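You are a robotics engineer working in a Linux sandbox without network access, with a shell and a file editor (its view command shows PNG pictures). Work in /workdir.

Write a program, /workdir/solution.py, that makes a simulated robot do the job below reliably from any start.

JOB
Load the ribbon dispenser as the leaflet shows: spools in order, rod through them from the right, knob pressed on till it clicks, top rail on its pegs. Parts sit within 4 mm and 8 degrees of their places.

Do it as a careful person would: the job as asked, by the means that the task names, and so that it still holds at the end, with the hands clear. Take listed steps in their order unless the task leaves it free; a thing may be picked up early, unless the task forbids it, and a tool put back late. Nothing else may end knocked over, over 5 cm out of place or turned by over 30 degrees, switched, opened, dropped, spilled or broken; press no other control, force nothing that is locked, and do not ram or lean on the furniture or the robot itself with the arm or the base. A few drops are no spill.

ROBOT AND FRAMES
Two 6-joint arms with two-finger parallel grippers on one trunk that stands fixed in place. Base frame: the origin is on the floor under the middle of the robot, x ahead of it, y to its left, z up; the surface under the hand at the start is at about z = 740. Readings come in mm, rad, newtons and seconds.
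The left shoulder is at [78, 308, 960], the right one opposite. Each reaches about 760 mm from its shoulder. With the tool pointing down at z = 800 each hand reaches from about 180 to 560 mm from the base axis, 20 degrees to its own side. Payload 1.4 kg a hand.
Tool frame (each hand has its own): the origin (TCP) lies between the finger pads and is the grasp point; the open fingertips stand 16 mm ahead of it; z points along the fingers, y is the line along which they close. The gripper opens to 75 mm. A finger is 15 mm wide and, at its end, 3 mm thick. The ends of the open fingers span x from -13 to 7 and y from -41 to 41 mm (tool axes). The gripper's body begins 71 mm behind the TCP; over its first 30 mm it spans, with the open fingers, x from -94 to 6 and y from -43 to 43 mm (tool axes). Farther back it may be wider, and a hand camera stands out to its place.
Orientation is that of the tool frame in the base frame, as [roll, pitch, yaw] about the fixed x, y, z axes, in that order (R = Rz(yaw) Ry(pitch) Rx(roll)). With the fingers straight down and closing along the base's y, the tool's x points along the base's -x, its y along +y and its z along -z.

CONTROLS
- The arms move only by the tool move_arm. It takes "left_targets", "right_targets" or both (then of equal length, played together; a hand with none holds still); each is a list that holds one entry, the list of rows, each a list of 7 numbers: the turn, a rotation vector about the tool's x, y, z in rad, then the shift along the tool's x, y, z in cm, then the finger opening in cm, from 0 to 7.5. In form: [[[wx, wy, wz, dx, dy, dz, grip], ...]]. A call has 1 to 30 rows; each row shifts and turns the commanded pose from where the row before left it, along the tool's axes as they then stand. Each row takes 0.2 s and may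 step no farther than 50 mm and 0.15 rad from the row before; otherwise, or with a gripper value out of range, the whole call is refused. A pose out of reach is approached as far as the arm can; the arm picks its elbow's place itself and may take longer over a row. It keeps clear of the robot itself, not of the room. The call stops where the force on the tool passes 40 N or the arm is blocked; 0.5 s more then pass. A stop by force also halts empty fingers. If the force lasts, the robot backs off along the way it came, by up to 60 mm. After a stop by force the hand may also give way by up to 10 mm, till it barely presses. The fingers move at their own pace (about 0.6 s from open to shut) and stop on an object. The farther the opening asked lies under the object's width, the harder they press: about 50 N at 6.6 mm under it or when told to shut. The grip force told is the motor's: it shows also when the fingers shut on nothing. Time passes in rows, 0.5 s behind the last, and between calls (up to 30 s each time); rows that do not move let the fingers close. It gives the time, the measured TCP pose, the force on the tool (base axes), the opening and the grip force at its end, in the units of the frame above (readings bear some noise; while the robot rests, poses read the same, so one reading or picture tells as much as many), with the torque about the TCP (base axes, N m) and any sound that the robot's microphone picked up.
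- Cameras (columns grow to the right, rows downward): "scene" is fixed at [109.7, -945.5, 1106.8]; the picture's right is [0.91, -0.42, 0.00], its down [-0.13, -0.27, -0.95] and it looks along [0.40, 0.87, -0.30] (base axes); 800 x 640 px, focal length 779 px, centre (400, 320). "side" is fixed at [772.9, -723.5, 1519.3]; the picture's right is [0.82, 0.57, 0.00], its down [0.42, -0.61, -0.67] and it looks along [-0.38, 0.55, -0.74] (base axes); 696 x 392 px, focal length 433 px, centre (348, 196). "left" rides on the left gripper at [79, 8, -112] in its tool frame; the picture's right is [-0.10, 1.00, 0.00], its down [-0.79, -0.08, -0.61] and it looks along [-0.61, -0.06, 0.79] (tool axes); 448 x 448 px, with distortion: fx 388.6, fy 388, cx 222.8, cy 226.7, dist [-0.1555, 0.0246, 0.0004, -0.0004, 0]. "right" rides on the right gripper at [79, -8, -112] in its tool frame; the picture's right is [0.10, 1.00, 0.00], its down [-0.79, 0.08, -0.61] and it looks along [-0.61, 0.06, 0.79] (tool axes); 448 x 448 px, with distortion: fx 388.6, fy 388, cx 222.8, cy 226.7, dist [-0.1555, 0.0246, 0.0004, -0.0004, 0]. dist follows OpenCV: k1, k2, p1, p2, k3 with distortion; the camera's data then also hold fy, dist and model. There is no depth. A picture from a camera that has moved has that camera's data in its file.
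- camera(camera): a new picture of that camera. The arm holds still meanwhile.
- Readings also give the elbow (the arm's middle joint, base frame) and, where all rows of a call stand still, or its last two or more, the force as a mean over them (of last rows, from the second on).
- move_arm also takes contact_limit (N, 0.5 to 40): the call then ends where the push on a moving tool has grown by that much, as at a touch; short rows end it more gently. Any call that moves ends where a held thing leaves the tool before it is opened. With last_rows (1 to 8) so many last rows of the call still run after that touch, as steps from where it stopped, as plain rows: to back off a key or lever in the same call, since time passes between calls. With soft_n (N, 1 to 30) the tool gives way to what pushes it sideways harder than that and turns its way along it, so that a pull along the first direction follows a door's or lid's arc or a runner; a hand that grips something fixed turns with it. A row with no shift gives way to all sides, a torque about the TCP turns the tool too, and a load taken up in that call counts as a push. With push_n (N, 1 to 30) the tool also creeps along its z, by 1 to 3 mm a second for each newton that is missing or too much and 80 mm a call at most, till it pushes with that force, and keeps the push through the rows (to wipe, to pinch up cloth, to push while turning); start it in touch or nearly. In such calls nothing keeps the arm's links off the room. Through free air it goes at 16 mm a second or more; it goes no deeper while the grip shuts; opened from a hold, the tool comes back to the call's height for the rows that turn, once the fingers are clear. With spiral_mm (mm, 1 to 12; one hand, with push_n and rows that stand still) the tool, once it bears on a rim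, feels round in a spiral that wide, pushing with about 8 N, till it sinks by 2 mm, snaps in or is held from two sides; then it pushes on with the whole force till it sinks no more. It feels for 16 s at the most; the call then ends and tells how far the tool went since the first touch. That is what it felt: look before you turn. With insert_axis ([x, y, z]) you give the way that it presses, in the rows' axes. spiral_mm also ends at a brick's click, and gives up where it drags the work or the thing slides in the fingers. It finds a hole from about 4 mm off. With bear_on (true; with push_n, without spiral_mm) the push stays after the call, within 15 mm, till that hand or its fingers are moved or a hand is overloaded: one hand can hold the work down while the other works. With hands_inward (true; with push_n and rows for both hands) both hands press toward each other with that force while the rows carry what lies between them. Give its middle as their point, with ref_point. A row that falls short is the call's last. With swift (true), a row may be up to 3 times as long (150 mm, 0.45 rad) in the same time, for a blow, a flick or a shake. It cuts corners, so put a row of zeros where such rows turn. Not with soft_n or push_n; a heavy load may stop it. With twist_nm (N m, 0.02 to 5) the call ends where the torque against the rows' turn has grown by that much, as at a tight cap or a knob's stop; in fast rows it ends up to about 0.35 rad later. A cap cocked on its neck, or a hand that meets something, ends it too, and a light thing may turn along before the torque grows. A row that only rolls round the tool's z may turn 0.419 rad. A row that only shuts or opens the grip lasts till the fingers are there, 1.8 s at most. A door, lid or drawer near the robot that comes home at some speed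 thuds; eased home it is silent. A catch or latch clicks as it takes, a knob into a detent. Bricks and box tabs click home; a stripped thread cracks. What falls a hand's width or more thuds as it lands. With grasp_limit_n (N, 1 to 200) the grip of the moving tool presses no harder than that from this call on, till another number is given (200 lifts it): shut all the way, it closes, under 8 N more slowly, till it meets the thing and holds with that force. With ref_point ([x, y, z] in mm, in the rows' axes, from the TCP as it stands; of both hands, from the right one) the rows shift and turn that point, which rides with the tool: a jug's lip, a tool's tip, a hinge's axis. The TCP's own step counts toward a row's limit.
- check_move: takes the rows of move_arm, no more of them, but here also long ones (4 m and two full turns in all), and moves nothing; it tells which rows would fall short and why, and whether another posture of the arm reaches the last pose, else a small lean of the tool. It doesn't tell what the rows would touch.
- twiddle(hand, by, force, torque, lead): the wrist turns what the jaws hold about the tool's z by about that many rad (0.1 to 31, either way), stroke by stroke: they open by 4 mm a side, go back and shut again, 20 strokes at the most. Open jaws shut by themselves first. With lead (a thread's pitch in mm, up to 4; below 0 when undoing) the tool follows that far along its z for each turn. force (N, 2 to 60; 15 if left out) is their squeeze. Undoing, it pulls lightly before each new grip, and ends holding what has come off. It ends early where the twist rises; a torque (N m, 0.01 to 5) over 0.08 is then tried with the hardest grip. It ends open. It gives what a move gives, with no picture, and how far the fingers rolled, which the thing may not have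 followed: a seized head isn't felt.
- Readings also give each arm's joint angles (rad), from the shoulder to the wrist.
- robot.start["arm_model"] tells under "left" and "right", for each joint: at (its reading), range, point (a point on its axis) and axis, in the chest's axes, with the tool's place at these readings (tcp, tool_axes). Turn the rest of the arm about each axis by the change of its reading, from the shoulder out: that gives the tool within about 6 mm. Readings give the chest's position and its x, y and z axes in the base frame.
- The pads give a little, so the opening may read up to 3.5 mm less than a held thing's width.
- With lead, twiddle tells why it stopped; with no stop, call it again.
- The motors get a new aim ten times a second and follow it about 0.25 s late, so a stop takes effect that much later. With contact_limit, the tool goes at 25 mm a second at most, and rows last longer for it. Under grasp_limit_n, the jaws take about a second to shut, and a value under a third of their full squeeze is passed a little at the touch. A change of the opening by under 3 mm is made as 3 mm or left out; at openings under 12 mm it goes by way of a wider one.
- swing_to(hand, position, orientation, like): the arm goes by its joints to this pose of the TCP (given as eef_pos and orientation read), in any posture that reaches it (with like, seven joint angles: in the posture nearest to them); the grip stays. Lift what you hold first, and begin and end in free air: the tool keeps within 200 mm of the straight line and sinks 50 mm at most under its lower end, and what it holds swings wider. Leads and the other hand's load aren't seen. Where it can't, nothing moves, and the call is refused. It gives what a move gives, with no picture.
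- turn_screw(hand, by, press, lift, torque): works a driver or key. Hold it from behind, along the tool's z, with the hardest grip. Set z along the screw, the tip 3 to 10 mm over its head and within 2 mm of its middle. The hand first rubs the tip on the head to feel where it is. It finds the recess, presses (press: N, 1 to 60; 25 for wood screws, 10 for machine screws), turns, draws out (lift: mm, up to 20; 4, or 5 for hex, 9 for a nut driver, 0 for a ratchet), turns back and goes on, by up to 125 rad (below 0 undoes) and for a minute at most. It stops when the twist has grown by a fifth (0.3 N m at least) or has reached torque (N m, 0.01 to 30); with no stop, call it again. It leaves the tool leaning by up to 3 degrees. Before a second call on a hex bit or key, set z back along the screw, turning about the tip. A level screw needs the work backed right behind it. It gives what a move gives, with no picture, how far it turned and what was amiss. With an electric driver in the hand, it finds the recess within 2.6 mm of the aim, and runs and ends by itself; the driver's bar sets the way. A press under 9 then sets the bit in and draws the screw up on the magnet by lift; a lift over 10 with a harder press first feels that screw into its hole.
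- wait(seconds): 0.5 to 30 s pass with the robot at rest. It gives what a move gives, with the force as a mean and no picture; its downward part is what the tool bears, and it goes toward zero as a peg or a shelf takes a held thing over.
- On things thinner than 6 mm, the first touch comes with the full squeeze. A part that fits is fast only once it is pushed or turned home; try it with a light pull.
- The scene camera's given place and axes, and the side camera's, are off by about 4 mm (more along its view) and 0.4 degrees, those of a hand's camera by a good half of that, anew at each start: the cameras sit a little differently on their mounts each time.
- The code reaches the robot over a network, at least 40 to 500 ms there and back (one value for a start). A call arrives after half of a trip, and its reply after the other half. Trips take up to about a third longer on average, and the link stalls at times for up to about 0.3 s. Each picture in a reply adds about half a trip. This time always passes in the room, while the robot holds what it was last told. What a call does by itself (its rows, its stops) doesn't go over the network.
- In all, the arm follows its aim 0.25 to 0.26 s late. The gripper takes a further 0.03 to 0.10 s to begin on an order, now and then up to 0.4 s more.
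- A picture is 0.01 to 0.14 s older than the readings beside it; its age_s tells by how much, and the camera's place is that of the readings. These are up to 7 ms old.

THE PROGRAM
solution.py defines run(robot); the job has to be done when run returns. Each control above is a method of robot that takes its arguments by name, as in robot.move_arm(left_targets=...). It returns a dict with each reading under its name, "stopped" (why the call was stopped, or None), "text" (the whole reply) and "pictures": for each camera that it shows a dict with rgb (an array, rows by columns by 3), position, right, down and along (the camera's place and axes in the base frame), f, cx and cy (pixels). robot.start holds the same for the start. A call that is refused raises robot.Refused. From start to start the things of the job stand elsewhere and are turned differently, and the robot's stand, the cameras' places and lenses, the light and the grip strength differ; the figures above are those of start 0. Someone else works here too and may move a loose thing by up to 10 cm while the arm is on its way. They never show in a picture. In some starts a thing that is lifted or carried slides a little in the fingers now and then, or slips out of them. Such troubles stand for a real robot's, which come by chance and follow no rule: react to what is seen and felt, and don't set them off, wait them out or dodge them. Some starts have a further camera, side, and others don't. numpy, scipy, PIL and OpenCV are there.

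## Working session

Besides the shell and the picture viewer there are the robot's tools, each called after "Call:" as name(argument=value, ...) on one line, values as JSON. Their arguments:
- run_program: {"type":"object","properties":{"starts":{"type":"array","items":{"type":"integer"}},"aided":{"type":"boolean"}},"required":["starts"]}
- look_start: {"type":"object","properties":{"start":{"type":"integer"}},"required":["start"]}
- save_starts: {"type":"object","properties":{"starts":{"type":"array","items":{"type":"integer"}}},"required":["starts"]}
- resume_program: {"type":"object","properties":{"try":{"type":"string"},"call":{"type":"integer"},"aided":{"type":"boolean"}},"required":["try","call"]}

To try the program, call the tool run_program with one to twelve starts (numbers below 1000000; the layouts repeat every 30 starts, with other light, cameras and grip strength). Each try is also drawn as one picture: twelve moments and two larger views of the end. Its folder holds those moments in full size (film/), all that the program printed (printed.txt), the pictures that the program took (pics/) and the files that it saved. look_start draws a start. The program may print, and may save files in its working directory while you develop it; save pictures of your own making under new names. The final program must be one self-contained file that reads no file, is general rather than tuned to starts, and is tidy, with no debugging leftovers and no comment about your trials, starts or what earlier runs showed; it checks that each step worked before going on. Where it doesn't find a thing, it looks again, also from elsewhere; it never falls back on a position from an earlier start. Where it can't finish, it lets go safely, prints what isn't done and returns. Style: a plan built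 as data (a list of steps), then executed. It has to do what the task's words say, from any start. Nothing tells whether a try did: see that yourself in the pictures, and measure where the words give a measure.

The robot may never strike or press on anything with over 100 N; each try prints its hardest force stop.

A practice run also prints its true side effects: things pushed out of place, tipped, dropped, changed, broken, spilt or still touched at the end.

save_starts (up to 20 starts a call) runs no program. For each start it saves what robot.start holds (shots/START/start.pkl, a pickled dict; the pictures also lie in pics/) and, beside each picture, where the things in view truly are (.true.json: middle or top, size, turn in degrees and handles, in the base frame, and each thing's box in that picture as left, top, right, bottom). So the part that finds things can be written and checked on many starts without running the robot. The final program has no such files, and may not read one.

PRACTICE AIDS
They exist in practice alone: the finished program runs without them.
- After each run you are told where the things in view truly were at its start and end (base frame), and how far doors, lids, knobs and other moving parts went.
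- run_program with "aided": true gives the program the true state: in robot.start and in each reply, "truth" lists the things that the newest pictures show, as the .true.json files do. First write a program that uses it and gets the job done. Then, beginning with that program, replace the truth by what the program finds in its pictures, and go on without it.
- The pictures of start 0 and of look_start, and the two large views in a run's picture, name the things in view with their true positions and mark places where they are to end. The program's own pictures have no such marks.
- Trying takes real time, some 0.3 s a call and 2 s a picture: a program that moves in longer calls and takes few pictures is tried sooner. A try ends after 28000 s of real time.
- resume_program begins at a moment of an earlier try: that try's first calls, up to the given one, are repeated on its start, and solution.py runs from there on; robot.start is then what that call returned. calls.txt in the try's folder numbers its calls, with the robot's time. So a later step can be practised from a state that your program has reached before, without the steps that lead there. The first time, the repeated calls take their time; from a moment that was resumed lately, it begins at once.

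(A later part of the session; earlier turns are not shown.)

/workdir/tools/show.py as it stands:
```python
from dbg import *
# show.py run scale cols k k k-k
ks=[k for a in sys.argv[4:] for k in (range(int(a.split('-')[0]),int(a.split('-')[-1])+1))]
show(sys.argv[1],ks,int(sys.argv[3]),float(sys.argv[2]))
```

Call:
resume_program(try="017_start0", call=214)

```text
start 0: the program ran to its end; ended at 855 s after 103 calls; force stops 0; side effects: disp rail is still touched; picture: runs/020_start0/film.png
truly, at the start (base frame, mm): ribbon dispenser middle [433.0, -196.0, 789.0], turned 86.0 degrees; red satin spool middle [499.0, 106.0, 774.0], turned -115.0 degrees; black satin spool middle [409.0, 50.0, 774.0], turned -114.0 degrees; pink satin spool middle [498.0, -6.0, 774.0], turned -113.0 degrees; green satin spool middle [499.0, 162.0, 774.0], turned -116.0 degrees; white satin spool middle [409.0, 106.0, 774.0], turned -115.0 degrees; blue satin spool middle [499.0, 50.0, 774.0], turned -114.0 degrees; spool rod middle [513.0, -413.0, 766.0], turned -180.0 degrees; red top rail middle [303.0, -413.0, 757.0], turned -90.0 degrees; red end knob middle [309.0, 27.0, 763.0], turned -90.0 degrees; grey project board middle [403.0, -173.0, 753.0], turned -90.0 degrees; yellow satin spool middle [409.0, 162.0, 774.0], turned -116.0 degrees; ribbon dispenser leaflet middle [732.0, -259.0, 873.0], turned -78.0 degrees
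truly, at the end (base frame, mm): ribbon dispenser middle [376.0, -99.0, 789.0], turned -90.0 degrees; red satin spool middle [376.0, -32.0, 786.0], turned 0.0 degrees; black satin spool middle [376.0, -58.0, 786.0], turned 0.0 degrees; pink satin spool middle [376.0, -85.0, 786.0], turned 0.0 degrees; green satin spool middle [376.0, -113.0, 786.0], turned 0.0 degrees; white satin spool middle [376.0, -139.0, 786.0], turned 0.0 degrees; blue satin spool middle [376.0, -167.0, 786.0], turned 0.0 degrees; spool rod middle [376.0, -101.0, 786.0], turned 0.0 degrees; red top rail middle [374.0, -100.0, 848.0], turned -90.0 degrees; red end knob middle [376.0, 9.0, 786.0], turned 180.0 degrees; grey project board middle [403.0, -173.0, 753.0], turned -90.0 degrees; yellow satin spool middle [409.0, 162.0, 774.0], turned -6.0 degrees; ribbon dispenser leaflet middle [732.0, -259.0, 873.0], turned -78.0 degrees
put the rail on its pegs: the left hand stopped 105 mm short of its aim
Not done: put the rail on its pegs
```

```bash
cd /workdir; cut -c1-190 runs/020_start0/log.txt | sed -n '/rod -70/,$p' | grep -v "look.*grip 74.90"; tail -4 runs/020_start0/moves.txt
```

```text
237/631 rod -70 [ -0.39 -70.07  41.28] [  -0.41 -281.07   41.  ] [-0.7 -0.1 -0.6]
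239/632   fit dispenser [-0.  -0.5 -0.  -0.1 -0.1  0.1] sup 0.84 merit 0.23 n 253
241/643 rod -10 [  0.15 -11.13  40.43] [  -0.31 -222.13   41.11] [0.2 0.4 0.1]
243/644   fit dispenser [ 0.  -0.  -0.  -0.1 -0.1  0. ] sup 0.83 merit 0.22 n 255
245/655 rod 60 [ 0.32 59.71 40.55] [  -0.41 -151.29   40.93] [ 0.4  0.  -1.7]
247/656   fit dispenser [ 0.  -0.1  0.  -0.1 -0.1  0. ] sup 0.81 merit 0.21 n 259
248/664 rod 95 [ 0.41 94.15 39.73] [  -0.5  -116.85   40.16] [ 0.6  0.4 -0.3]
250/665   fit dispenser [ 0.  -0.   0.  -0.1 -0.1  0. ] sup 0.85 merit 0.23 n 259
251/671 rod 108 [  0.25 106.6   38.87] [  -0.1  -104.4    40.12] [-1.5 -0.2 -0.4]
253/672   fit dispenser [-0.  -0.   0.  -0.1 -0.1 -0. ] sup 0.82 merit 0.18 n 258
253/672 STEP 9 press the knob on real 105
256/678   fit knob [-0.2 -2.3 -1.4  0.  -0.   2.2] sup 0.67 merit 0.65 n 70
260/687   fit knob [-0.1 -1.6 -0.3  0.  -0.   0.5] sup 0.71 merit 0.53 n 69
262/695 soft 21.30
266/701  look 12 left True [ 0.1  0.1 -0.4 -0.   0.1  0.1] creep 0.1 at [-28. 213.  79.] grip 20.80
266/701   fit knob [-0.  -0.3 -0.3  0.1 -0.  -0.1] sup 0.69 merit 0.47 n 35
266/701   fit dispenser [-0.5 -0.8 -0.  -0.  -0.  -0. ] sup 0.78 merit 0.00 n 126
270/710  look 13 left True [ 0.2  0.4  0.   0.  -0.   0. ] creep 0.1 at [-27. 203.  54.] grip 20.80
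270/710   fit knob [-0.1  0.3  0.2 -0.2  0.  -0. ] sup 0.56 merit 0.39 n 34
272/721 press 0 [ 0.47 97.74 40.87] [  0.35 107.49  39.32] [-1.   1.4 -0.5] [ 0.  -0.1 -0.6]
272/721     left [-0.46 -0.77 -0.23  0.14  0.03  0.  ] [0. 0. 0. 0. 0. 0.] [ 0.18  0.1  -0.15  0.1   0.13  0.14]
272/721     right [-0.25 -0.08 -0.43  0.   -0.02 -0.15] [0. 0. 0. 0. 0. 0.] [-0.01 -0.03  0.18 -0.21 -0.    0.14]
274/723  look 14 left True [-0.3 -0.6  0.1  0.  -0.  -0. ] creep 0.2 at [-28. 186.  54.] grip 20.80
275/728 press 1 [ 0.03 94.85 40.58] [  1.32 109.16  38.75] [ 0.7  0.4 -0.7] [0.1 0.1 0. ]
275/728     left [ 0.03  2.16  0.02 -0.02  0.06 -0.18] [-0.32 -3.   -0.16  0.1   0.02  0.  ] [ 0.11  0.16 -0.26  0.24 -0.02 -0.07]
275/728     right [ 0.11 -1.77 -0.05  0.06 -0.    0.21] [-0.17  3.   -0.3   0.   -0.02 -0.1 ] [ 0.2   0.07  0.02 -0.14 -0.06  0.1 ]
276/733 press 2 [ 0.43 95.44 39.35] [  0.77 110.07  37.73] [-2.4  2.2  0.4] [-0.5 -1.   0.7]
276/733     left [-0.36  1.75  1.01 -0.84 -0.08 -0.3 ] [-0.3  -6.   -0.15  0.08  0.06 -0.12] [ 0.26  0.06 -0.12 -0.47 -0.61  0.05]
276/733     right [ 0.41 -2.72 -0.13  0.35 -0.01  0.14] [-0.1   6.   -0.34  0.04 -0.02  0.04] [ 0.41  0.24 -0.07 -0.28 -0.4   0.23]
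277/737 press 3 [ 0.36 95.21 39.36] [  1.24 110.42  36.93] [-0.1  1.1  0.3] [-1.4 -2.7 -0.2]
277/737     left [-0.29  1.97  1.01 -0.78 -0.1  -0.33] [-0.55 -9.    0.56 -0.5   0.   -0.34] [ 0.43  0.06 -0.15 -0.87 -0.97  0.12]
277/737     right [ 0.13 -3.12 -0.38  0.64 -0.18  0.2 ] [ 0.19  9.   -0.43  0.29 -0.03  0.14] [ 0.63  0.34  0.11 -0.79 -0.92  0.3 ]
279/739  look 15 left True [ 0.   0.5 -0.2 -0.   0.1  0.1] creep 0.1 at [-28. 184.  52.] grip 20.80
280/744 press 4 [ 0.48 95.51 39.26] [  1.03 110.98  36.67] [0.8 2.  0.3] [-1.2 -2.6  1.5]
280/744     left [-0.41  1.69  1.1  -0.84 -0.26 -0.46] [ -0.76 -12.     1.26  -1.05  -0.07  -0.57] [ 0.67  0.02 -0.1  -1.45 -1.31  0.12]
280/744     right [ 0.22 -3.69 -0.16  0.65 -0.1   0.17] [ 0.28 12.   -0.69  0.73 -0.16  0.29] [ 0.85  0.47  0.11 -1.05 -1.38  0.43]
281/749 press 5 [ 0.12 95.06 39.18] [  0.88 111.2   35.68] [-1.3  4.1  0.3] [-0.5 -5.   3.1]
281/749     left [-0.02  2.13  1.18 -0.82 -0.15 -0.48] [ -1.05 -15.     2.03  -1.64  -0.25  -0.89] [ 0.75  0.04 -0.19 -1.78 -1.76  0.02]
281/749     right [ 0.23 -3.96 -0.06  0.89 -0.02  0.12] [ 0.43 15.   -0.81  1.19 -0.23  0.4 ] [ 1.01  0.68  0.09 -1.3  -2.07  0.54]
282/753 press 6 [-0.1  94.72 39.19] [  0.88 111.3   35.67] [ 0.3  3.9 -1. ] [-1.4 -4.6  4.1]
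282/753     left [ 0.17  2.47  1.17 -0.81 -0.21 -0.45] [ -1.06 -18.     2.86  -2.21  -0.36  -1.23] [ 0.87  0.05 -0.23 -2.22 -2.14 -0.03]
282/753     right [ 0.23 -4.06 -0.05  0.89 -0.02  0.13] [ 0.59 18.   -0.84  1.81 -0.24  0.49] [ 1.25  0.87  0.08 -1.6  -2.69  0.7 ]
284/755  look 16 left True [ 0.2  0.9 -0.1  0.1  0.1  0.1] creep 0.1 at [-28. 184.  52.] grip 20.80
285/760 press 7 [ 0.4  95.74 38.92] [  1.56 111.69  35.76] [0.6 4.1 2.1] [-0.5 -6.7  4. ]
285/760     left [-0.27  1.45  1.44 -0.82 -0.23 -0.62] [ -0.94 -21.     3.67  -2.78  -0.5   -1.54] [ 1.17  0.12 -0.44 -2.58 -2.52 -0.08]
285/760     right [-0.13 -4.45 -0.15  0.89 -0.08  0.22] [ 0.75 21.   -0.88  2.43 -0.26  0.58] [ 1.43  1.    0.2  -2.   -3.32  0.72]
286/765 press 8 [ 0.35 95.69 38.87] [  1.61 111.97  35.61] [-1.6  6.3  0.5] [-2.2 -6.6  5.4]
286/765     left [-0.21  1.53  1.46 -0.91 -0.06 -0.54] [ -1.13 -24.     4.68  -3.35  -0.66  -1.98] [ 1.26  0.17 -0.59 -2.88 -3.1  -0.15]
286/765     right [-0.26 -4.73 -0.02  0.9  -0.16  0.19] [ 0.66 24.   -0.98  3.06 -0.32  0.73] [ 1.63  1.06  0.39 -2.48 -3.93  0.82]
287/770 press 9 [ 0.11 95.01 39.05] [  1.56 112.47  35.54] [0.7 5.8 2. ] [-0.9 -7.6  5.7]
287/770     left [-0.03  2.2   1.29 -0.89 -0.17 -0.44] [ -1.28 -27.     5.7   -3.99  -0.7   -2.36] [ 1.33  0.12 -0.5  -3.43 -3.52 -0.18]
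287/770     right [-0.12 -5.23  0.06  0.89 -0.09  0.22] [ 0.48 27.   -1.    3.68 -0.43  0.87] [ 1.8   1.21  0.43 -2.8  -4.55  0.85]
289/771  look 17 left True [0.1 0.9 0.  0.1 0.1 0. ] creep 0.1 at [-28. 184.  52.] grip 20.80
290/777 press 10 [ 0.42 95.93 39.14] [  1.3  112.61  35.25] [-0.8  7.   1.2] [-0.9 -8.8  9.1]
290/777     left [-0.34  1.31  1.16 -1.02 -0.26 -0.48] [ -1.3  -30.     6.6   -4.61  -0.83  -2.67] [ 1.57  0.14 -0.44 -4.2  -3.96 -0.09]
290/777     right [ 0.05 -5.37  0.41  0.88 -0.01  0.19] [ 0.4  30.   -0.95  4.31 -0.49  1.02] [ 2.03  1.37  0.36 -2.97 -5.16  0.99]
291/782 press 11 [ 0.76 95.84 38.91] [  1.19 113.01  35.15] [2.4 7.  0.1] [-3.6 -9.6  7.8]
291/782     left [-0.63  1.35  1.44 -0.85 -0.04 -0.49] [ -1.54 -33.     7.41  -5.32  -1.01  -3.01] [ 1.74  0.2  -0.61 -4.44 -4.44 -0.07]
291/782     right [ 0.16 -5.76  0.51  0.88 -0.    0.19] [ 0.43 33.   -0.66  4.92 -0.5   1.15] [ 2.22  1.52  0.3  -3.16 -5.77  1.08]
292/786 press 12 [ 0.83 95.59 38.78] [  1.87 113.3   35.24] [1.8 8.4 3.1] [ -1.5 -11.4   9. ]
292/786     left [-0.71  1.62  1.55 -0.89 -0.11 -0.48] [ -1.98 -36.     8.42  -5.92  -1.04  -3.35] [ 1.88  0.12 -0.54 -4.93 -4.9  -0.07]
292/786     right [-0.2  -6.06  0.42  0.88 -0.07  0.28] [ 0.54 36.   -0.3   5.54 -0.5   1.28] [ 2.43  1.61  0.37 -3.49 -6.39  1.1 ]
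294/788  look 18 left True [-0.2  0.6  0.2  0.1 -0.   0. ] creep 0.2 at [-28. 184.  52.] grip 20.80
295/793 press 13 [ 0.61 96.15 38.77] [  1.67 113.7   35.26] [-0.1  9.5  2.1] [ -1.7 -11.5   8.3]
295/793     left [-0.47  1.06  1.56 -0.91 -0.03 -0.51] [ -2.48 -39.     9.5   -6.54  -1.12  -3.68] [ 2.06  0.25 -0.78 -5.29 -5.4  -0.01]
295/793     right [-0.32 -6.46  0.41  0.88 -0.01  0.19] [ 0.4  39.   -0.01  6.15 -0.55  1.47] [ 2.63  1.73  0.41 -3.76 -7.    1.22]
297/794  look 19 left True [-0.1  0.3  0.1 -0.   0.   0. ] creep 0.1 at [-28. 185.  52.] grip 20.80
299/807 relaxed [ 0.58 98.29 38.93] [  2.66 111.44  35.03] [ 1.7 -0.9  0.3] [ 0.9 -0.5 -0.3]
305/815  look 20 left True [-0.  -0.9  0.2 -0.1 -0.1 -0.1] creep 0.2 at [-28. 198. 102.] grip 45.00
305/815 STEP 10 put the rail on its pegs real 376
310/836  look 21 right True [-0.7 -1.2  0.1 -0.2  0.1 -0. ] creep 0.0 at [-101. -240.   88.] grip 74.60
310/836   fit rail [ 0.  -0.5  0.7 -0.   0.  -0. ] sup 1.00 merit 0.97 n 128
314/844  look 22 right True [-0.   0.5  0.2  0.  -0.1  0.1] creep 0.1 at [-100. -239.   24.] grip 74.60
314/844   fit rail [-0.   0.2 -0.2 -0.  -0.   0. ] sup 1.00 merit 0.96 n 119
317/854   TEXT left hand out of reach, approached as far as the arm can: row 6 (row 6: the arm would meet the other arm; short by 13.0 mm and 0.052 rad)
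317/854 SAY put the rail on its pegs: the left hand stopped 105 mm short of its aim
317/854 SAY Not done: put the rail on its pegs
317/854 END real 402
311 right 6 [-1.5  0.6 -0.8  0.2  0.3 -0.2] F [ 0.7 -0.8 -0.6]
312 right 19 [ 0.   0.7 -0.1  0.3  0.1 -0. ] F [-0.8  1.   0.8]
316 right 20 [ 0.   0.8  0.8  0.3 -0.1 -0.5] F [1.1 0.1 0.5]
317 left 13 [-31.3  98.5  20.9   1.3   4.3  21.5] F [-3.3  2.7 -1.1]
```

```bash
cd /workdir/tools; python3 show.py 020_start0 1 4 12 13 19 20; cp ../tmp/a.png ../tmp/b.png; ls ../runs/020_start0/film; python3 - <<'EOF'
import cv2
im=cv2.imread('/workdir/runs/020_start0/film.png');b=cv2.imread('/workdir/tmp/b.png');import numpy as np
t=cv2.resize(im[600:],None,fx=1.4,fy=1.4);cv2.imwrite('/workdir/tmp/a.png',np.vstack([b[:,:1792],t[:,:1792]]))
EOF
```

```text
00_562s.png
01_595s.png
02_595s.png
03_616s.png
04_652s.png
05_687s.png
06_687s.png
07_728s.png
08_770s.png
09_812s.png
10_812s.png
11_855s.png
```

View /workdir/tmp/a.png

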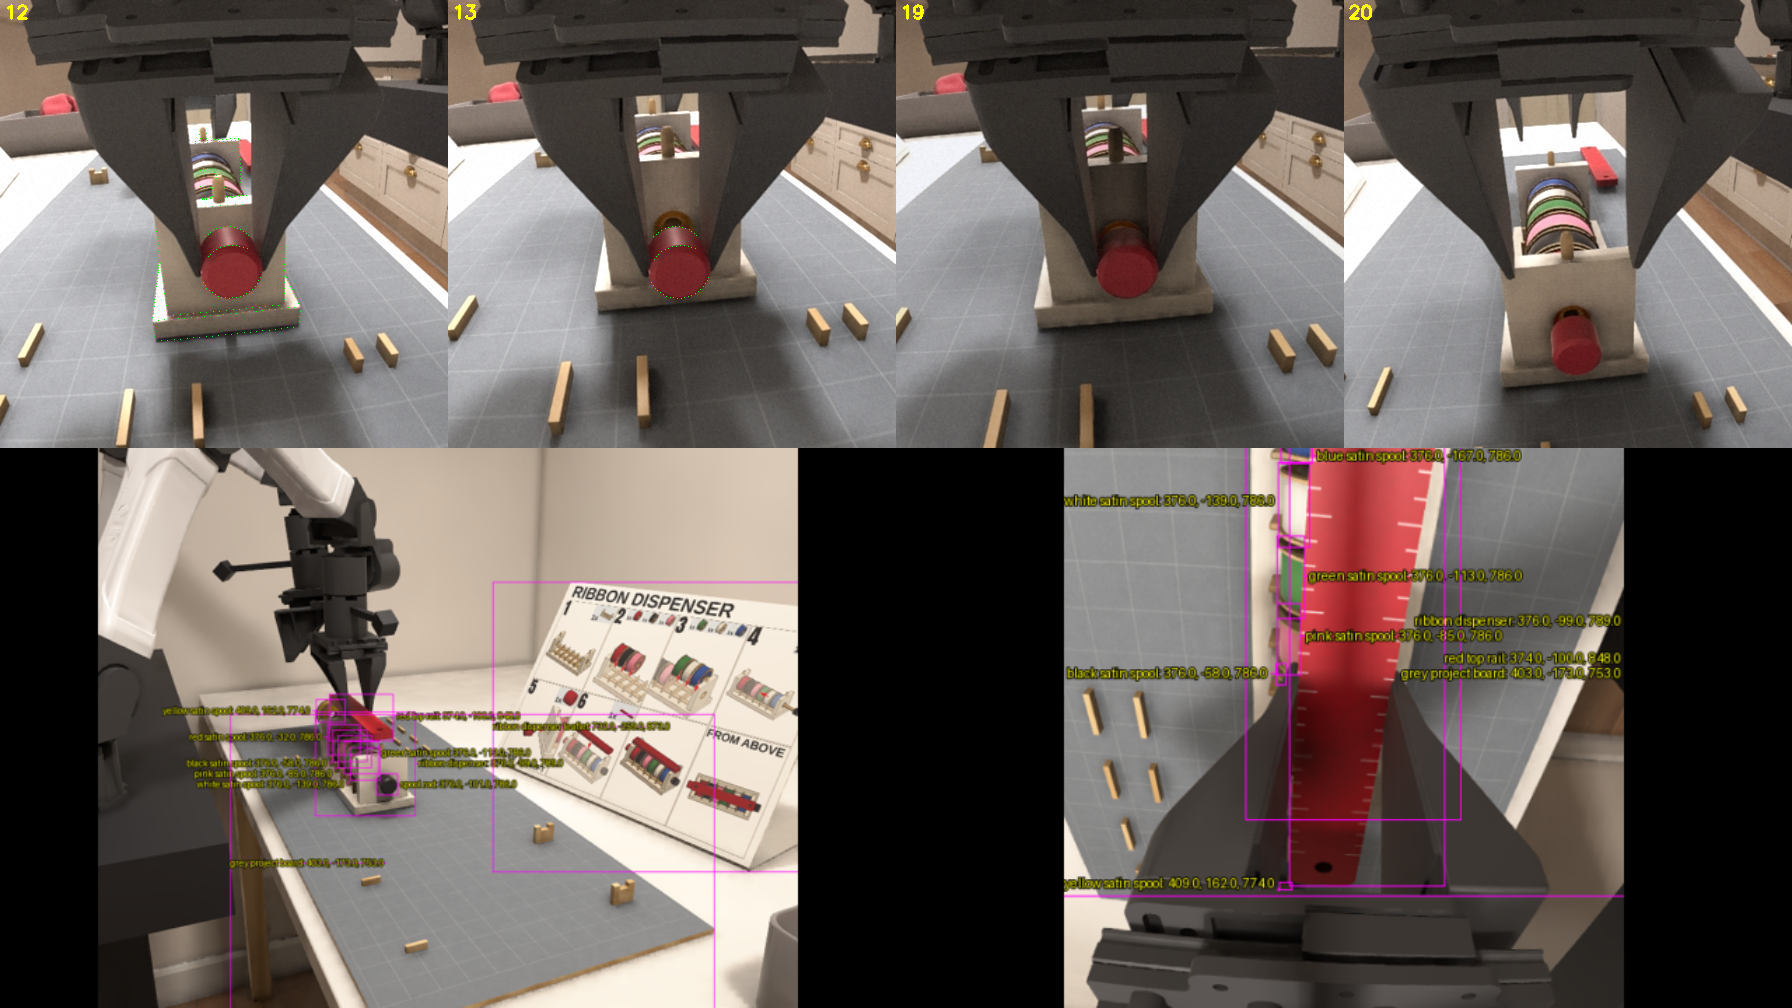

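```bash
cd /workdir && ls src tools runs && wc -l src/*.py
```

```text
runs:
003_start0
004_start0
004_start18
004_start5
005_start0
006_start0
007_start0
008_start0
009_start0
009_start7
010_start0
010_start13
010_start23
010_start5
010_start9
011_start0
012_start0
013_start0
014_start0
015_start0
016_start0
016_start4
017_start0
018_start0
019_start0
020_start0

src:
a_geometry.py
b_vision.py
c_arm.py
d_job.py
e_plan.py
exp_base.py
z_debug.py

tools:
build.sh
calib0.py
calib1.py
colours.py
common.py
crop.py
dbg.py
dev.sh
ed.py
finger0.py
fit_disp.py
fit_parts.py
fric0.py
grid0.py
grid1.py
kin.py
lib.py
montage.py
reach.py
reach2.py
reach3.py
shapefit.py
show.py
t_dith.py
t_ekf.py
t_find.py
t_knob.py
t_label.py
t_mount.py
t_round.py
t_scene.py
t_stiff.py
t_wall.py
truth_table.py
  190 src/a_geometry.py
  500 src/b_vision.py
  301 src/c_arm.py
  392 src/d_job.py
   46 src/e_plan.py
   41 src/exp_base.py
   80 src/z_debug.py
 1550 total
```

```bash
cd /workdir && cat src/a_geometry.py src/c_arm.py
```

```text
"""Loads the ribbon dispenser: six spools, the rod, the knob and the top rail.

All planning is done in the frame of the project board (origin in the middle of its top, x away from the
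robot, y to the left, z up; mm and rad).  The grid printed on the board tells the true pose of a hand in
every picture, and the parts are measured by fitting models of them to the same pictures.
"""
from dataclasses import dataclass, field
from functools import cached_property

import cv2
import numpy as np
from scipy.spatial.transform import Rotation

X, Y, Z = np.eye(3)
DEG = np.pi / 180


class Trouble(Exception):
    """A step did not work out; the text tells what was seen or felt."""


# ---------------------------------------------------------------------------------------------- poses

def turn(rotvec):
    return cv2.Rodrigues(np.asarray(rotvec, float))[0]


def rotvec(R):
    return Rotation.from_matrix(R).as_rotvec()


def pose(p=(0, 0, 0), R=None):
    T = np.eye(4)
    T[:3, 3] = p
    if R is not None:
        T[:3, :3] = R
    return T


def flat_pose(x, y, z, yaw=0.0):
    return pose((x, y, z), turn(Z * yaw))


def inverse(T):
    return pose(-T[:3, :3].T @ T[:3, 3], T[:3, :3].T)


def apply(T, points):
    return np.asarray(points, float) @ T[:3, :3].T + T[:3, 3]


def nudged(T, step):
    """T shifted by step[:3] and turned about its own origin by step[3:], both in the outer axes."""
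    return pose(T[:3, 3] + step[:3], turn(step[3:]) @ T[:3, :3])


def shifted(T, shift):
    return pose(T[:3, 3] + shift, T[:3, :3])


def carried(lever):
    """The matrix that turns a small step of a body into that of its point at the end of the lever."""
    return np.block([[np.eye(3), np.cross(lever, np.eye(3))], [np.zeros((3, 3)), np.eye(3)]])


def gap(A, B):
    """The step that nudges A into B."""
    return np.r_[B[:3, 3] - A[:3, 3], rotvec(B[:3, :3] @ A[:3, :3].T)]


def yaw_of(T):
    return np.arctan2(-T[0, 1], T[1, 1])


def wrapped(angle, period=2 * np.pi):
    return (angle + period / 2) % period - period / 2


def norm(v):
    return float(np.linalg.norm(v))


def unit(v):
    return v / np.maximum(np.linalg.norm(v, axis=-1, keepdims=True), 1e-12)


# --------------------------------------------------------------------------------------------- shapes

@dataclass
class Box:
    low: tuple
    high: tuple
    colour: str = None
    drawn: bool = True

    def edges(self, eye, spacing):
        low, high = np.array(self.low, float), np.array(self.high, float)
        for k in range(3):
            i, j = (k + 1) % 3, (k + 2) % 3
            along = spread(low[k] + 1.5, high[k] - 1.5, spacing)
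            for a in (low[i], high[i]):
                for b in (low[j], high[j]):
                    points = np.zeros((len(along), 3))
                    points[:, k], points[:, i], points[:, j] = along, a, b
                    yield points, np.tile(np.eye(3)[k], (len(along), 1))

    def blocks(self, points, eye):
        way = eye - points
        way = np.where(np.abs(way) < 1e-9, 1e-9, way)
        a, b = (np.array(self.low) + 0.15 - points) / way, (np.array(self.high) - 0.15 - points) / way
        return np.minimum(np.maximum(a, b).min(1), 1) > np.maximum(np.minimum(a, b).max(1), 0)

    def surface(self, spacing):
        for k in range(3):
            i, j = (k + 1) % 3, (k + 2) % 3
            a, b = np.meshgrid(*(spread(self.low[m], self.high[m], spacing) for m in (i, j)))
            for level, side in ((self.low[k], -1), (self.high[k], 1)):
                points = np.zeros((a.size, 3))
                points[:, i], points[:, j], points[:, k] = a.ravel(), b.ravel(), level
                yield points, np.tile(side * np.eye(3)[k], (a.size, 1))


@dataclass
class Round:
    """A cylinder, or with end_radius a cone, along one of the axes; without length, a circle on a face."""
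    centre: tuple
    axis: int
    length: float
    radius: float
    colour: str = None
    end_radius: float = None
    rims: tuple = (-1, 1)
    drawn: bool = True

    def ring(self, angles):
        out = np.zeros((len(angles), 3))
        out[:, (self.axis + 1) % 3], out[:, (self.axis + 2) % 3] = np.cos(angles), np.sin(angles)
        return out

    def radius_at(self, along):
        if self.end_radius is None:
            return self.radius + 0 * along
        return self.radius + (self.end_radius - self.radius) * (along / self.length + 0.5)

    def edges(self, eye, spacing):
        axis, centre = np.eye(3)[self.axis], np.array(self.centre, float)
        for side in self.rims if self.length else (0,):
            along = side * self.length / 2
            radius = self.radius_at(along)
            out = self.ring(spread(0, 2 * np.pi, min(spacing / radius, 0.4)))
            yield centre + along * axis + radius * out, np.cross(axis, out)
        a, b = np.roll(eye - centre, -self.axis)[1:]
        if self.length > 4 and np.hypot(a, b) > self.radius + 1:
            along = spread(1 - self.length / 2, self.length / 2 - 1, spacing)[:, None]
            half = np.arccos(self.radius / np.hypot(a, b))
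            for out in self.ring(np.arctan2(b, a) + np.array([half, -half])):
                yield centre + along * axis + self.radius_at(along) * out, np.tile(axis, (len(along), 1))

    def blocks(self, points, eye):
        if not self.length:
            return np.zeros(len(points), bool)
        start, way = (np.roll(v, -self.axis, 1) for v in (points - self.centre, eye - points))
        half = self.length / 2 - 0.15
        ends = (np.array([-half, half]) - start[:, :1]) / np.where(np.abs(way[:, :1]) < 1e-9, 1e-9, way[:, :1])
        first, last = np.maximum(ends.min(1), 0), np.minimum(ends.max(1), 1)
        nearest = -(start[:, 1:] * way[:, 1:]).sum(1) / np.maximum((way[:, 1:] ** 2).sum(1), 1e-9)
        at = start + np.clip(nearest, first, last)[:, None] * way
        return (first < last) & (np.hypot(at[:, 1], at[:, 2]) < self.radius_at(at[:, 0]) - 0.15)

    def surface(self, spacing):
        axis, out = np.eye(3)[self.axis], self.ring(spread(0, 2 * np.pi, min(spacing / self.radius, 0.9)))
        for along in spread(-self.length / 2, self.length / 2, spacing):
            normals = out if self.length else np.tile(axis * np.sign(self.centre[self.axis]), (len(out), 1))
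            yield self.centre + along * axis + self.radius_at(along) * out, normals


def spread(low, high, spacing):
    """The middles of equal stretches, about spacing long, between low and high."""
    count = max(1, round((high - low) / spacing))
    return low + (np.arange(count) + 0.5) * (high - low) / count


def hidden(points, eye, things):
    """Which points the things, as (shapes, pose) pairs, hide from the eye."""
    out = np.zeros(len(points), bool)
    for shapes, T in things:
        local, local_eye = apply(inverse(T), points), apply(inverse(T), eye)
        for shape in shapes:
            out |= shape.blocks(local, local_eye)
    return out


# --------------------------------------------------------------------------------------------- the arms

OPEN = 75.0
SAFE_HEIGHT = 130.0
HAND_CORNERS = [(x, y, z) for x, z in ((0, 16), (-94, -71), (92, -112)) for y in (-30, 30)]
FRICTION = np.array([0.3, 0.8, 0.6, 0.46, 0.48, 0.45]) * DEG
AS_MM = np.array([1, 1, 1, 200, 200, 200])


class Chain:
    """An arm's joints as the robot describes them, in the base frame."""

    def __init__(self, model, chest):
        self.used = np.linalg.norm(model["axis"], axis=1) > 0.5
        self.rest, self.range, points, axes = (np.array(model[key], float)[self.used]
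                                               for key in ("at", "range", "point", "axis"))
        self.points, self.axes = points + chest, unit(axes)
        self.tool = pose(np.add(model["tcp"], chest), turn(rotvec(np.transpose(model["tool_axes"]))))

    def forward(self, q):
        """The tool's pose, and how it moves with each joint."""
        T, points, axes = np.eye(4), [], []
        for point, axis, angle in zip(self.points, self.axes, q - self.rest):
            points.append(apply(T, point))
            axes.append(T[:3, :3] @ axis)
            R = turn(axis * angle)
            T = T @ pose(point - R @ point, R)
        T = T @ self.tool
        return T, np.c_[np.cross(axes, T[:3, 3] - points), axes].T


def solve_joints(forward, target, q, limits):
    """The joint angles near q at which forward gives the target, or None."""
    for _ in range(40):
        T, J = forward(q)
        error, J = gap(T, target) * AS_MM, J * AS_MM[:, None]
        if norm(error) < 0.02:
            return q
        step = np.linalg.solve(J.T @ J + 25 * np.eye(6), J.T @ error)
        q = np.clip(q + step * min(1, 0.5 / np.abs(step).max()), *limits.T)
    return None


class Calibration:
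    """Where a hand truly is for given joint angles: a Kalman filter that learns from the hand's pictures.

    Its state has six rows: the stand's offset, the joints' zeros, their sag, their slack, the tool's
    offset, and what is left over, which fades as the hand moves on.
    """
    LEFT_OVER = np.array([0.5, 0.5, 0.5, 0.002, 0.002, 0.002])

    def __init__(self, chain, board):
        self.chain, self.board = chain, board
        self.state = np.array([(0, 0, 4, 0, -DEG, 0), np.zeros(6), np.array([0, 0.6, -0.3, 1.1, 0.9, 0.1]) * DEG,
                               np.array([-0.1, 0, 0, 0, -0.1, -0.1]) * DEG, np.zeros(6), np.zeros(6)])
        doubt = np.r_[10, 10, 4, 0.007, 0.007, 0.02, [0.012] * 3, [0.04] * 3, [0.007] * 6, [0.0012] * 6,
                      1.5, 1.5, 1.5, 0.008, 0.008, 0.008, self.LEFT_OVER]
        self.covariance = np.diag(doubt ** 2)

    @property
    def slack(self):
        return self.state[3]

    def load(self, q):
        return -self.chain.forward(q)[1][2] / 400

    def forward(self, q):
        stand, zero, sag, _, tool, left_over = self.state
        T, J = self.chain.forward(q + zero + sag * self.load(q))
        frame = nudged(np.eye(4), stand) @ inverse(self.board)
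        return nudged(frame @ T @ nudged(np.eye(4), tool), left_over), np.kron(np.eye(2), frame[:3, :3]) @ J

    def sensitivity(self, q, way, eye):
        """How the pose of the hand's camera depends on the state."""
        T, J = self.forward(q)
        return carried(eye - T[:3, 3]) @ np.c_[carried(T[:3, 3]), J, J * self.load(q), J * way,
                                               np.kron(np.eye(2), T[:3, :3]), np.eye(6)]

    def fade(self, distance):
        kept = np.exp(-distance / 60)
        scale = np.r_[np.ones(30), [kept] * 6]
        self.state[5] *= kept
        self.covariance *= np.outer(scale, scale)
        self.covariance[30:, 30:] += np.diag(self.LEFT_OVER ** 2 * (1 - kept ** 2))

    def learn(self, view, q, way):
        """Corrects the view's pose and the state by the grid in the picture; tells whether it could."""
        H, expected = self.sensitivity(q, way, view.eye), view.T
        before = H @ self.covariance @ H.T + np.diag(np.square(0.3 * self.LEFT_OVER))
        after = pose_from_grid(view, before)
        if after is not None:
            gain = self.covariance @ H.T @ np.linalg.inv(before)
            self.state += (gain @ gap(expected, view.T)).reshape(6, 6)
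            self.covariance -= gain @ (before - after) @ gain.T
        return after is not None


class Arm:
    """One arm, steered by where its hand truly is."""

    def __init__(self, robot, name, board):
        self.robot, self.name, self.side = robot, name, 1 if name == "left" else -1
        self.chain = Chain(robot.start["arm_model"][name], robot.start["chest position"])
        self.calibration = Calibration(self.chain, board)
        self.motors, self.way, self.bias = self.chain.rest, np.zeros(6), np.zeros(6)
        self.read(robot.start)
        self.aim, self.goal, self.grip = self.told, self.joints, OPEN
        self.mount = inverse(self.told) @ View(robot.start["pictures"][name]).T
        self.held, self.in_hand = None, np.eye(4)

    def read(self, reply):
        """Takes in a reply; the motors' angles are refined by the told pose, which is read more finely."""
        value = {key.removeprefix(self.name + "_"): item for key, item in reply.items()}
        self.opening, self.force = value["grip_width"], np.array(value["force"])
        self.told = pose(value["eef_pos"], Rotation.from_euler("xyz", value["orientation"]).as_matrix())
        rough = np.array(value["joint angles"])[self.chain.used]
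        T, J = self.chain.forward(rough)
        J = J * AS_MM[:, None]
        motors = rough + np.linalg.solve(J.T @ J + 100 * np.eye(6), J.T @ (gap(T, self.told) * AS_MM))
        self.calibration.fade(norm(J @ (motors - self.motors)) + 0.5)
        self.way = np.clip(self.way + (motors - self.motors) / (0.1 * DEG), -1, 1)
        self.motors = motors

    @property
    def joints(self):
        return self.motors + self.calibration.slack * self.way

    @property
    def T(self):
        return self.calibration.forward(self.joints)[0]

    def look(self):
        """A new picture from the hand's camera, placed in the board's frame."""
        self.read(self.robot.wait(seconds=0.5))
        view = View(self.robot.camera(camera=self.name)["pictures"][self.name])
        view.T = self.T @ self.mount
        view.mask_hand(self.mount, self.opening)
        view.on_grid = self.calibration.learn(view, self.joints, self.way)
        view.balance()
        return view

    def solve(self, target, near=None, margin=0.08):
        return solve_joints(self.calibration.forward, target, self.chain.rest if near is None else near,
                            self.chain.range + (margin, -margin))

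    def reaches(self, *targets):
        """Whether the hand gets to all the targets and stays clear of the robot's stand there."""
        corners = np.vstack([apply(self.calibration.board @ T, HAND_CORNERS) for T in targets])
        clear = ((corners[:, 0] > 160) | (corners[:, 2] > 880)).all()
        return clear and all(self.solve(T) is not None for T in targets)

    def first_in_reach(self, targets, rise=0.0):
        for T in targets:
            if self.reaches(T, shifted(T, rise * Z)):
                return T
        raise Trouble(f"the {self.name} hand can't reach far enough")

    def above(self, T, height):
        """T raised to the height, and drawn toward the shoulder as far as the reach asks."""
        T = shifted(T, max(height - T[2, 3], 0) * Z)
        inward = unit((apply(inverse(self.calibration.board), self.chain.points[0]) - T[:3, 3]) * (1, 1, 0))
        choices = (shifted(T, drawn * inward) for drawn in (0, 15, 30, -20, 50, -40, 80))
        return next((choice for choice in choices if self.solve(choice, margin=0.04) is not None), T)

    def line(self, target, step, q=None):
        """Joint angles along the straight way to the target, at most step mm apart; from q or the last goal."""
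        q = self.goal if q is None else q
        start, path = self.calibration.forward(q)[0], []
        whole = gap(start, target)
        for share in eased(max(norm(whole[:3]), norm(whole[3:]) * 300), step):
            q = self.solve(nudged(start, share * whole), q, margin=0.02)
            if q is None:
                raise Trouble(f"the {self.name} hand can't reach far enough")
            path.append(q)
        return path

    def swing(self, target, q):
        """Joint angles along the joints' own way from q to the target."""
        last = self.solve(target, margin=0.02)
        if last is None:
            raise Trouble(f"the {self.name} hand can't reach far enough")
        return [q + share * (last - q) for share in eased(400 * norm(last - q), 45)]

    def led(self, path):
        """Aims for the motors that lead each joint along the path by its friction, and then relax."""
        aims, lead = [], np.zeros(6)
        for q in path + path[-1:]:
            lead = np.clip(lead + (q - self.goal) / (0.05 * DEG), -1, 1)
            aims.append(q + self.bias + (FRICTION - self.calibration.slack) * lead)
            self.goal = q
        return aims + [self.goal + self.bias]

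    def shaken(self, path, strength):
        """Aims along the path with a tremor that keeps the joints from sticking and then dies away."""
        swings = np.r_[[strength] * (len(path) - 1), np.geomspace(strength, 1, 16), 0]
        swings *= (-1) ** np.arange(len(swings))[::-1]
        self.goal = path[-1]
        return [q + self.bias + swing * FRICTION * (1, 1, -1, 1, 1, 1)
                for q, swing in zip(path + path[-1:] * 16, swings)]

    def rows(self, aims):
        """Rows for move_arm, rounded as the robot rounds them so that its aim stays known."""
        rows = []
        for q in aims:
            start = self.aim
            whole = gap(start, self.chain.forward(q)[0])
            count = int(max(norm(whole[:3]) / 48, norm(whole[3:]) / 0.145)) + 1
            for k in range(count):
                step = inverse(self.aim) @ nudged(start, whole * (k + 1) / count)
                spin, shift = (rotvec(step[:3, :3]) / DEG).round(2) * DEG, step[:3, 3].round(1)
                self.aim = self.aim @ pose(shift, turn(spin))
                rows.append([*spin.tolist(), *(shift / 10).tolist(), self.grip / 10])
        return rows

    def route(self, target, height=SAFE_HEIGHT):
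        """Aims that take the hand to the target, over the top of all that stands on the board."""
        path = self.line(self.above(self.calibration.forward(self.goal)[0], height), 30)
        over = self.above(target, height)
        try:
            path += self.line(over, 45, path[-1])
        except Trouble:
            path += self.swing(over, path[-1])
        return self.led(path + self.line(target, 30, path[-1]))

    def go(self, target, height=SAFE_HEIGHT):
        play({self: self.route(target, height)})
        self.check_arrival()

    def move(self, *targets, step=25.0):
        """Goes straight from one target to the next."""
        path = [self.goal]
        for target in targets:
            path += self.line(target, step, path[-1])
        play({self: self.led(path[1:])})

    def check_arrival(self):
        miss = norm(gap(self.T, self.calibration.forward(self.goal)[0])[:3])
        if miss > 15:
            raise Trouble(f"the {self.name} hand stopped {miss:.0f} mm short of its aim")

    def ease(self, target, step=1.5, strength=2.3):
        """Goes slowly and straight to the target, trembling, so that what it holds can find its way."""
        play({self: self.shaken(self.line(target, step), strength)})
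        self.way = np.zeros(6)

    def settle(self, target, within=1.5):
        """Comes to rest at a near target in free air, as close as the joints allow."""
        for _ in range(5):
            self.ease(target, 6.0, 2.8)
            self.bias += 0.4 * np.clip(self.goal - self.joints, -0.5 * DEG, 0.5 * DEG)
            if norm(gap(self.T, target) * (1, 1, 0.6, 80, 80, 80)) < within:
                break

    def set_grip(self, opening, **options):
        self.grip = opening
        call({self: [[0] * 6 + [opening / 10]] * 2}, **options)


def eased(length, step):
    """Shares of a way, at most step mm apart, that start and end gently."""
    count = int(np.ceil(1.5 * length / step + 0.01))
    times = np.arange(1, count + 1) / count
    return times * times * (3 - 2 * times)


def call(rows, **options):
    """One call of move_arm with the rows of one arm or of both; gives the reply's text."""
    robot = next(iter(rows)).robot
    reply = robot.move_arm(**{f"{arm.name}_targets": [part] for arm, part in rows.items()}, **options)
    for arm in rows:
        arm.read(reply)
        if reply["stopped"]:
            arm.aim, arm.goal = arm.told, arm.joints
    if reply["stopped"]:
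        raise Trouble(f"the move was stopped: {reply['stopped']}")
    return reply["text"]


def play(aims, **options):
    """Sends one arm or both together through their motors' aims; gives the text of the replies."""
    rows = {arm: arm.rows(part) for arm, part in aims.items()}
    count = max(map(len, rows.values()))
    rows = {arm: part + [[0] * 6 + [arm.grip / 10]] * (count - len(part)) for arm, part in rows.items()}
    return " ".join(call({arm: part[k:k + 30] for arm, part in rows.items()}, **options) for k in range(0, count, 30))


def hand_pose(place, yaw, tilt=0.0, lean=0.0):
    """Fingers down, with the camera looking along yaw; tilt swings them that way, lean to the left of it."""
    return pose(place, turn(Z * yaw) @ turn(X * lean) @ turn(Y * (np.pi - tilt)))


def tip_pose(place, yaw, tilt=0.0):
    """The hand's pose that has the middle of its fingertips at the place."""
    return hand_pose(place, yaw, tilt) @ pose((-0.4, 0, -16))


def view_pose(spot, distance, yaw, tilt=0.0, lean=0.0):
    """The hand's pose from which its camera sees the spot at that distance, clear of the fingers."""
    return hand_pose(spot, yaw, tilt, lean) @ pose((0.39 * distance - 79, 0, 112 - 0.92 * distance))
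```

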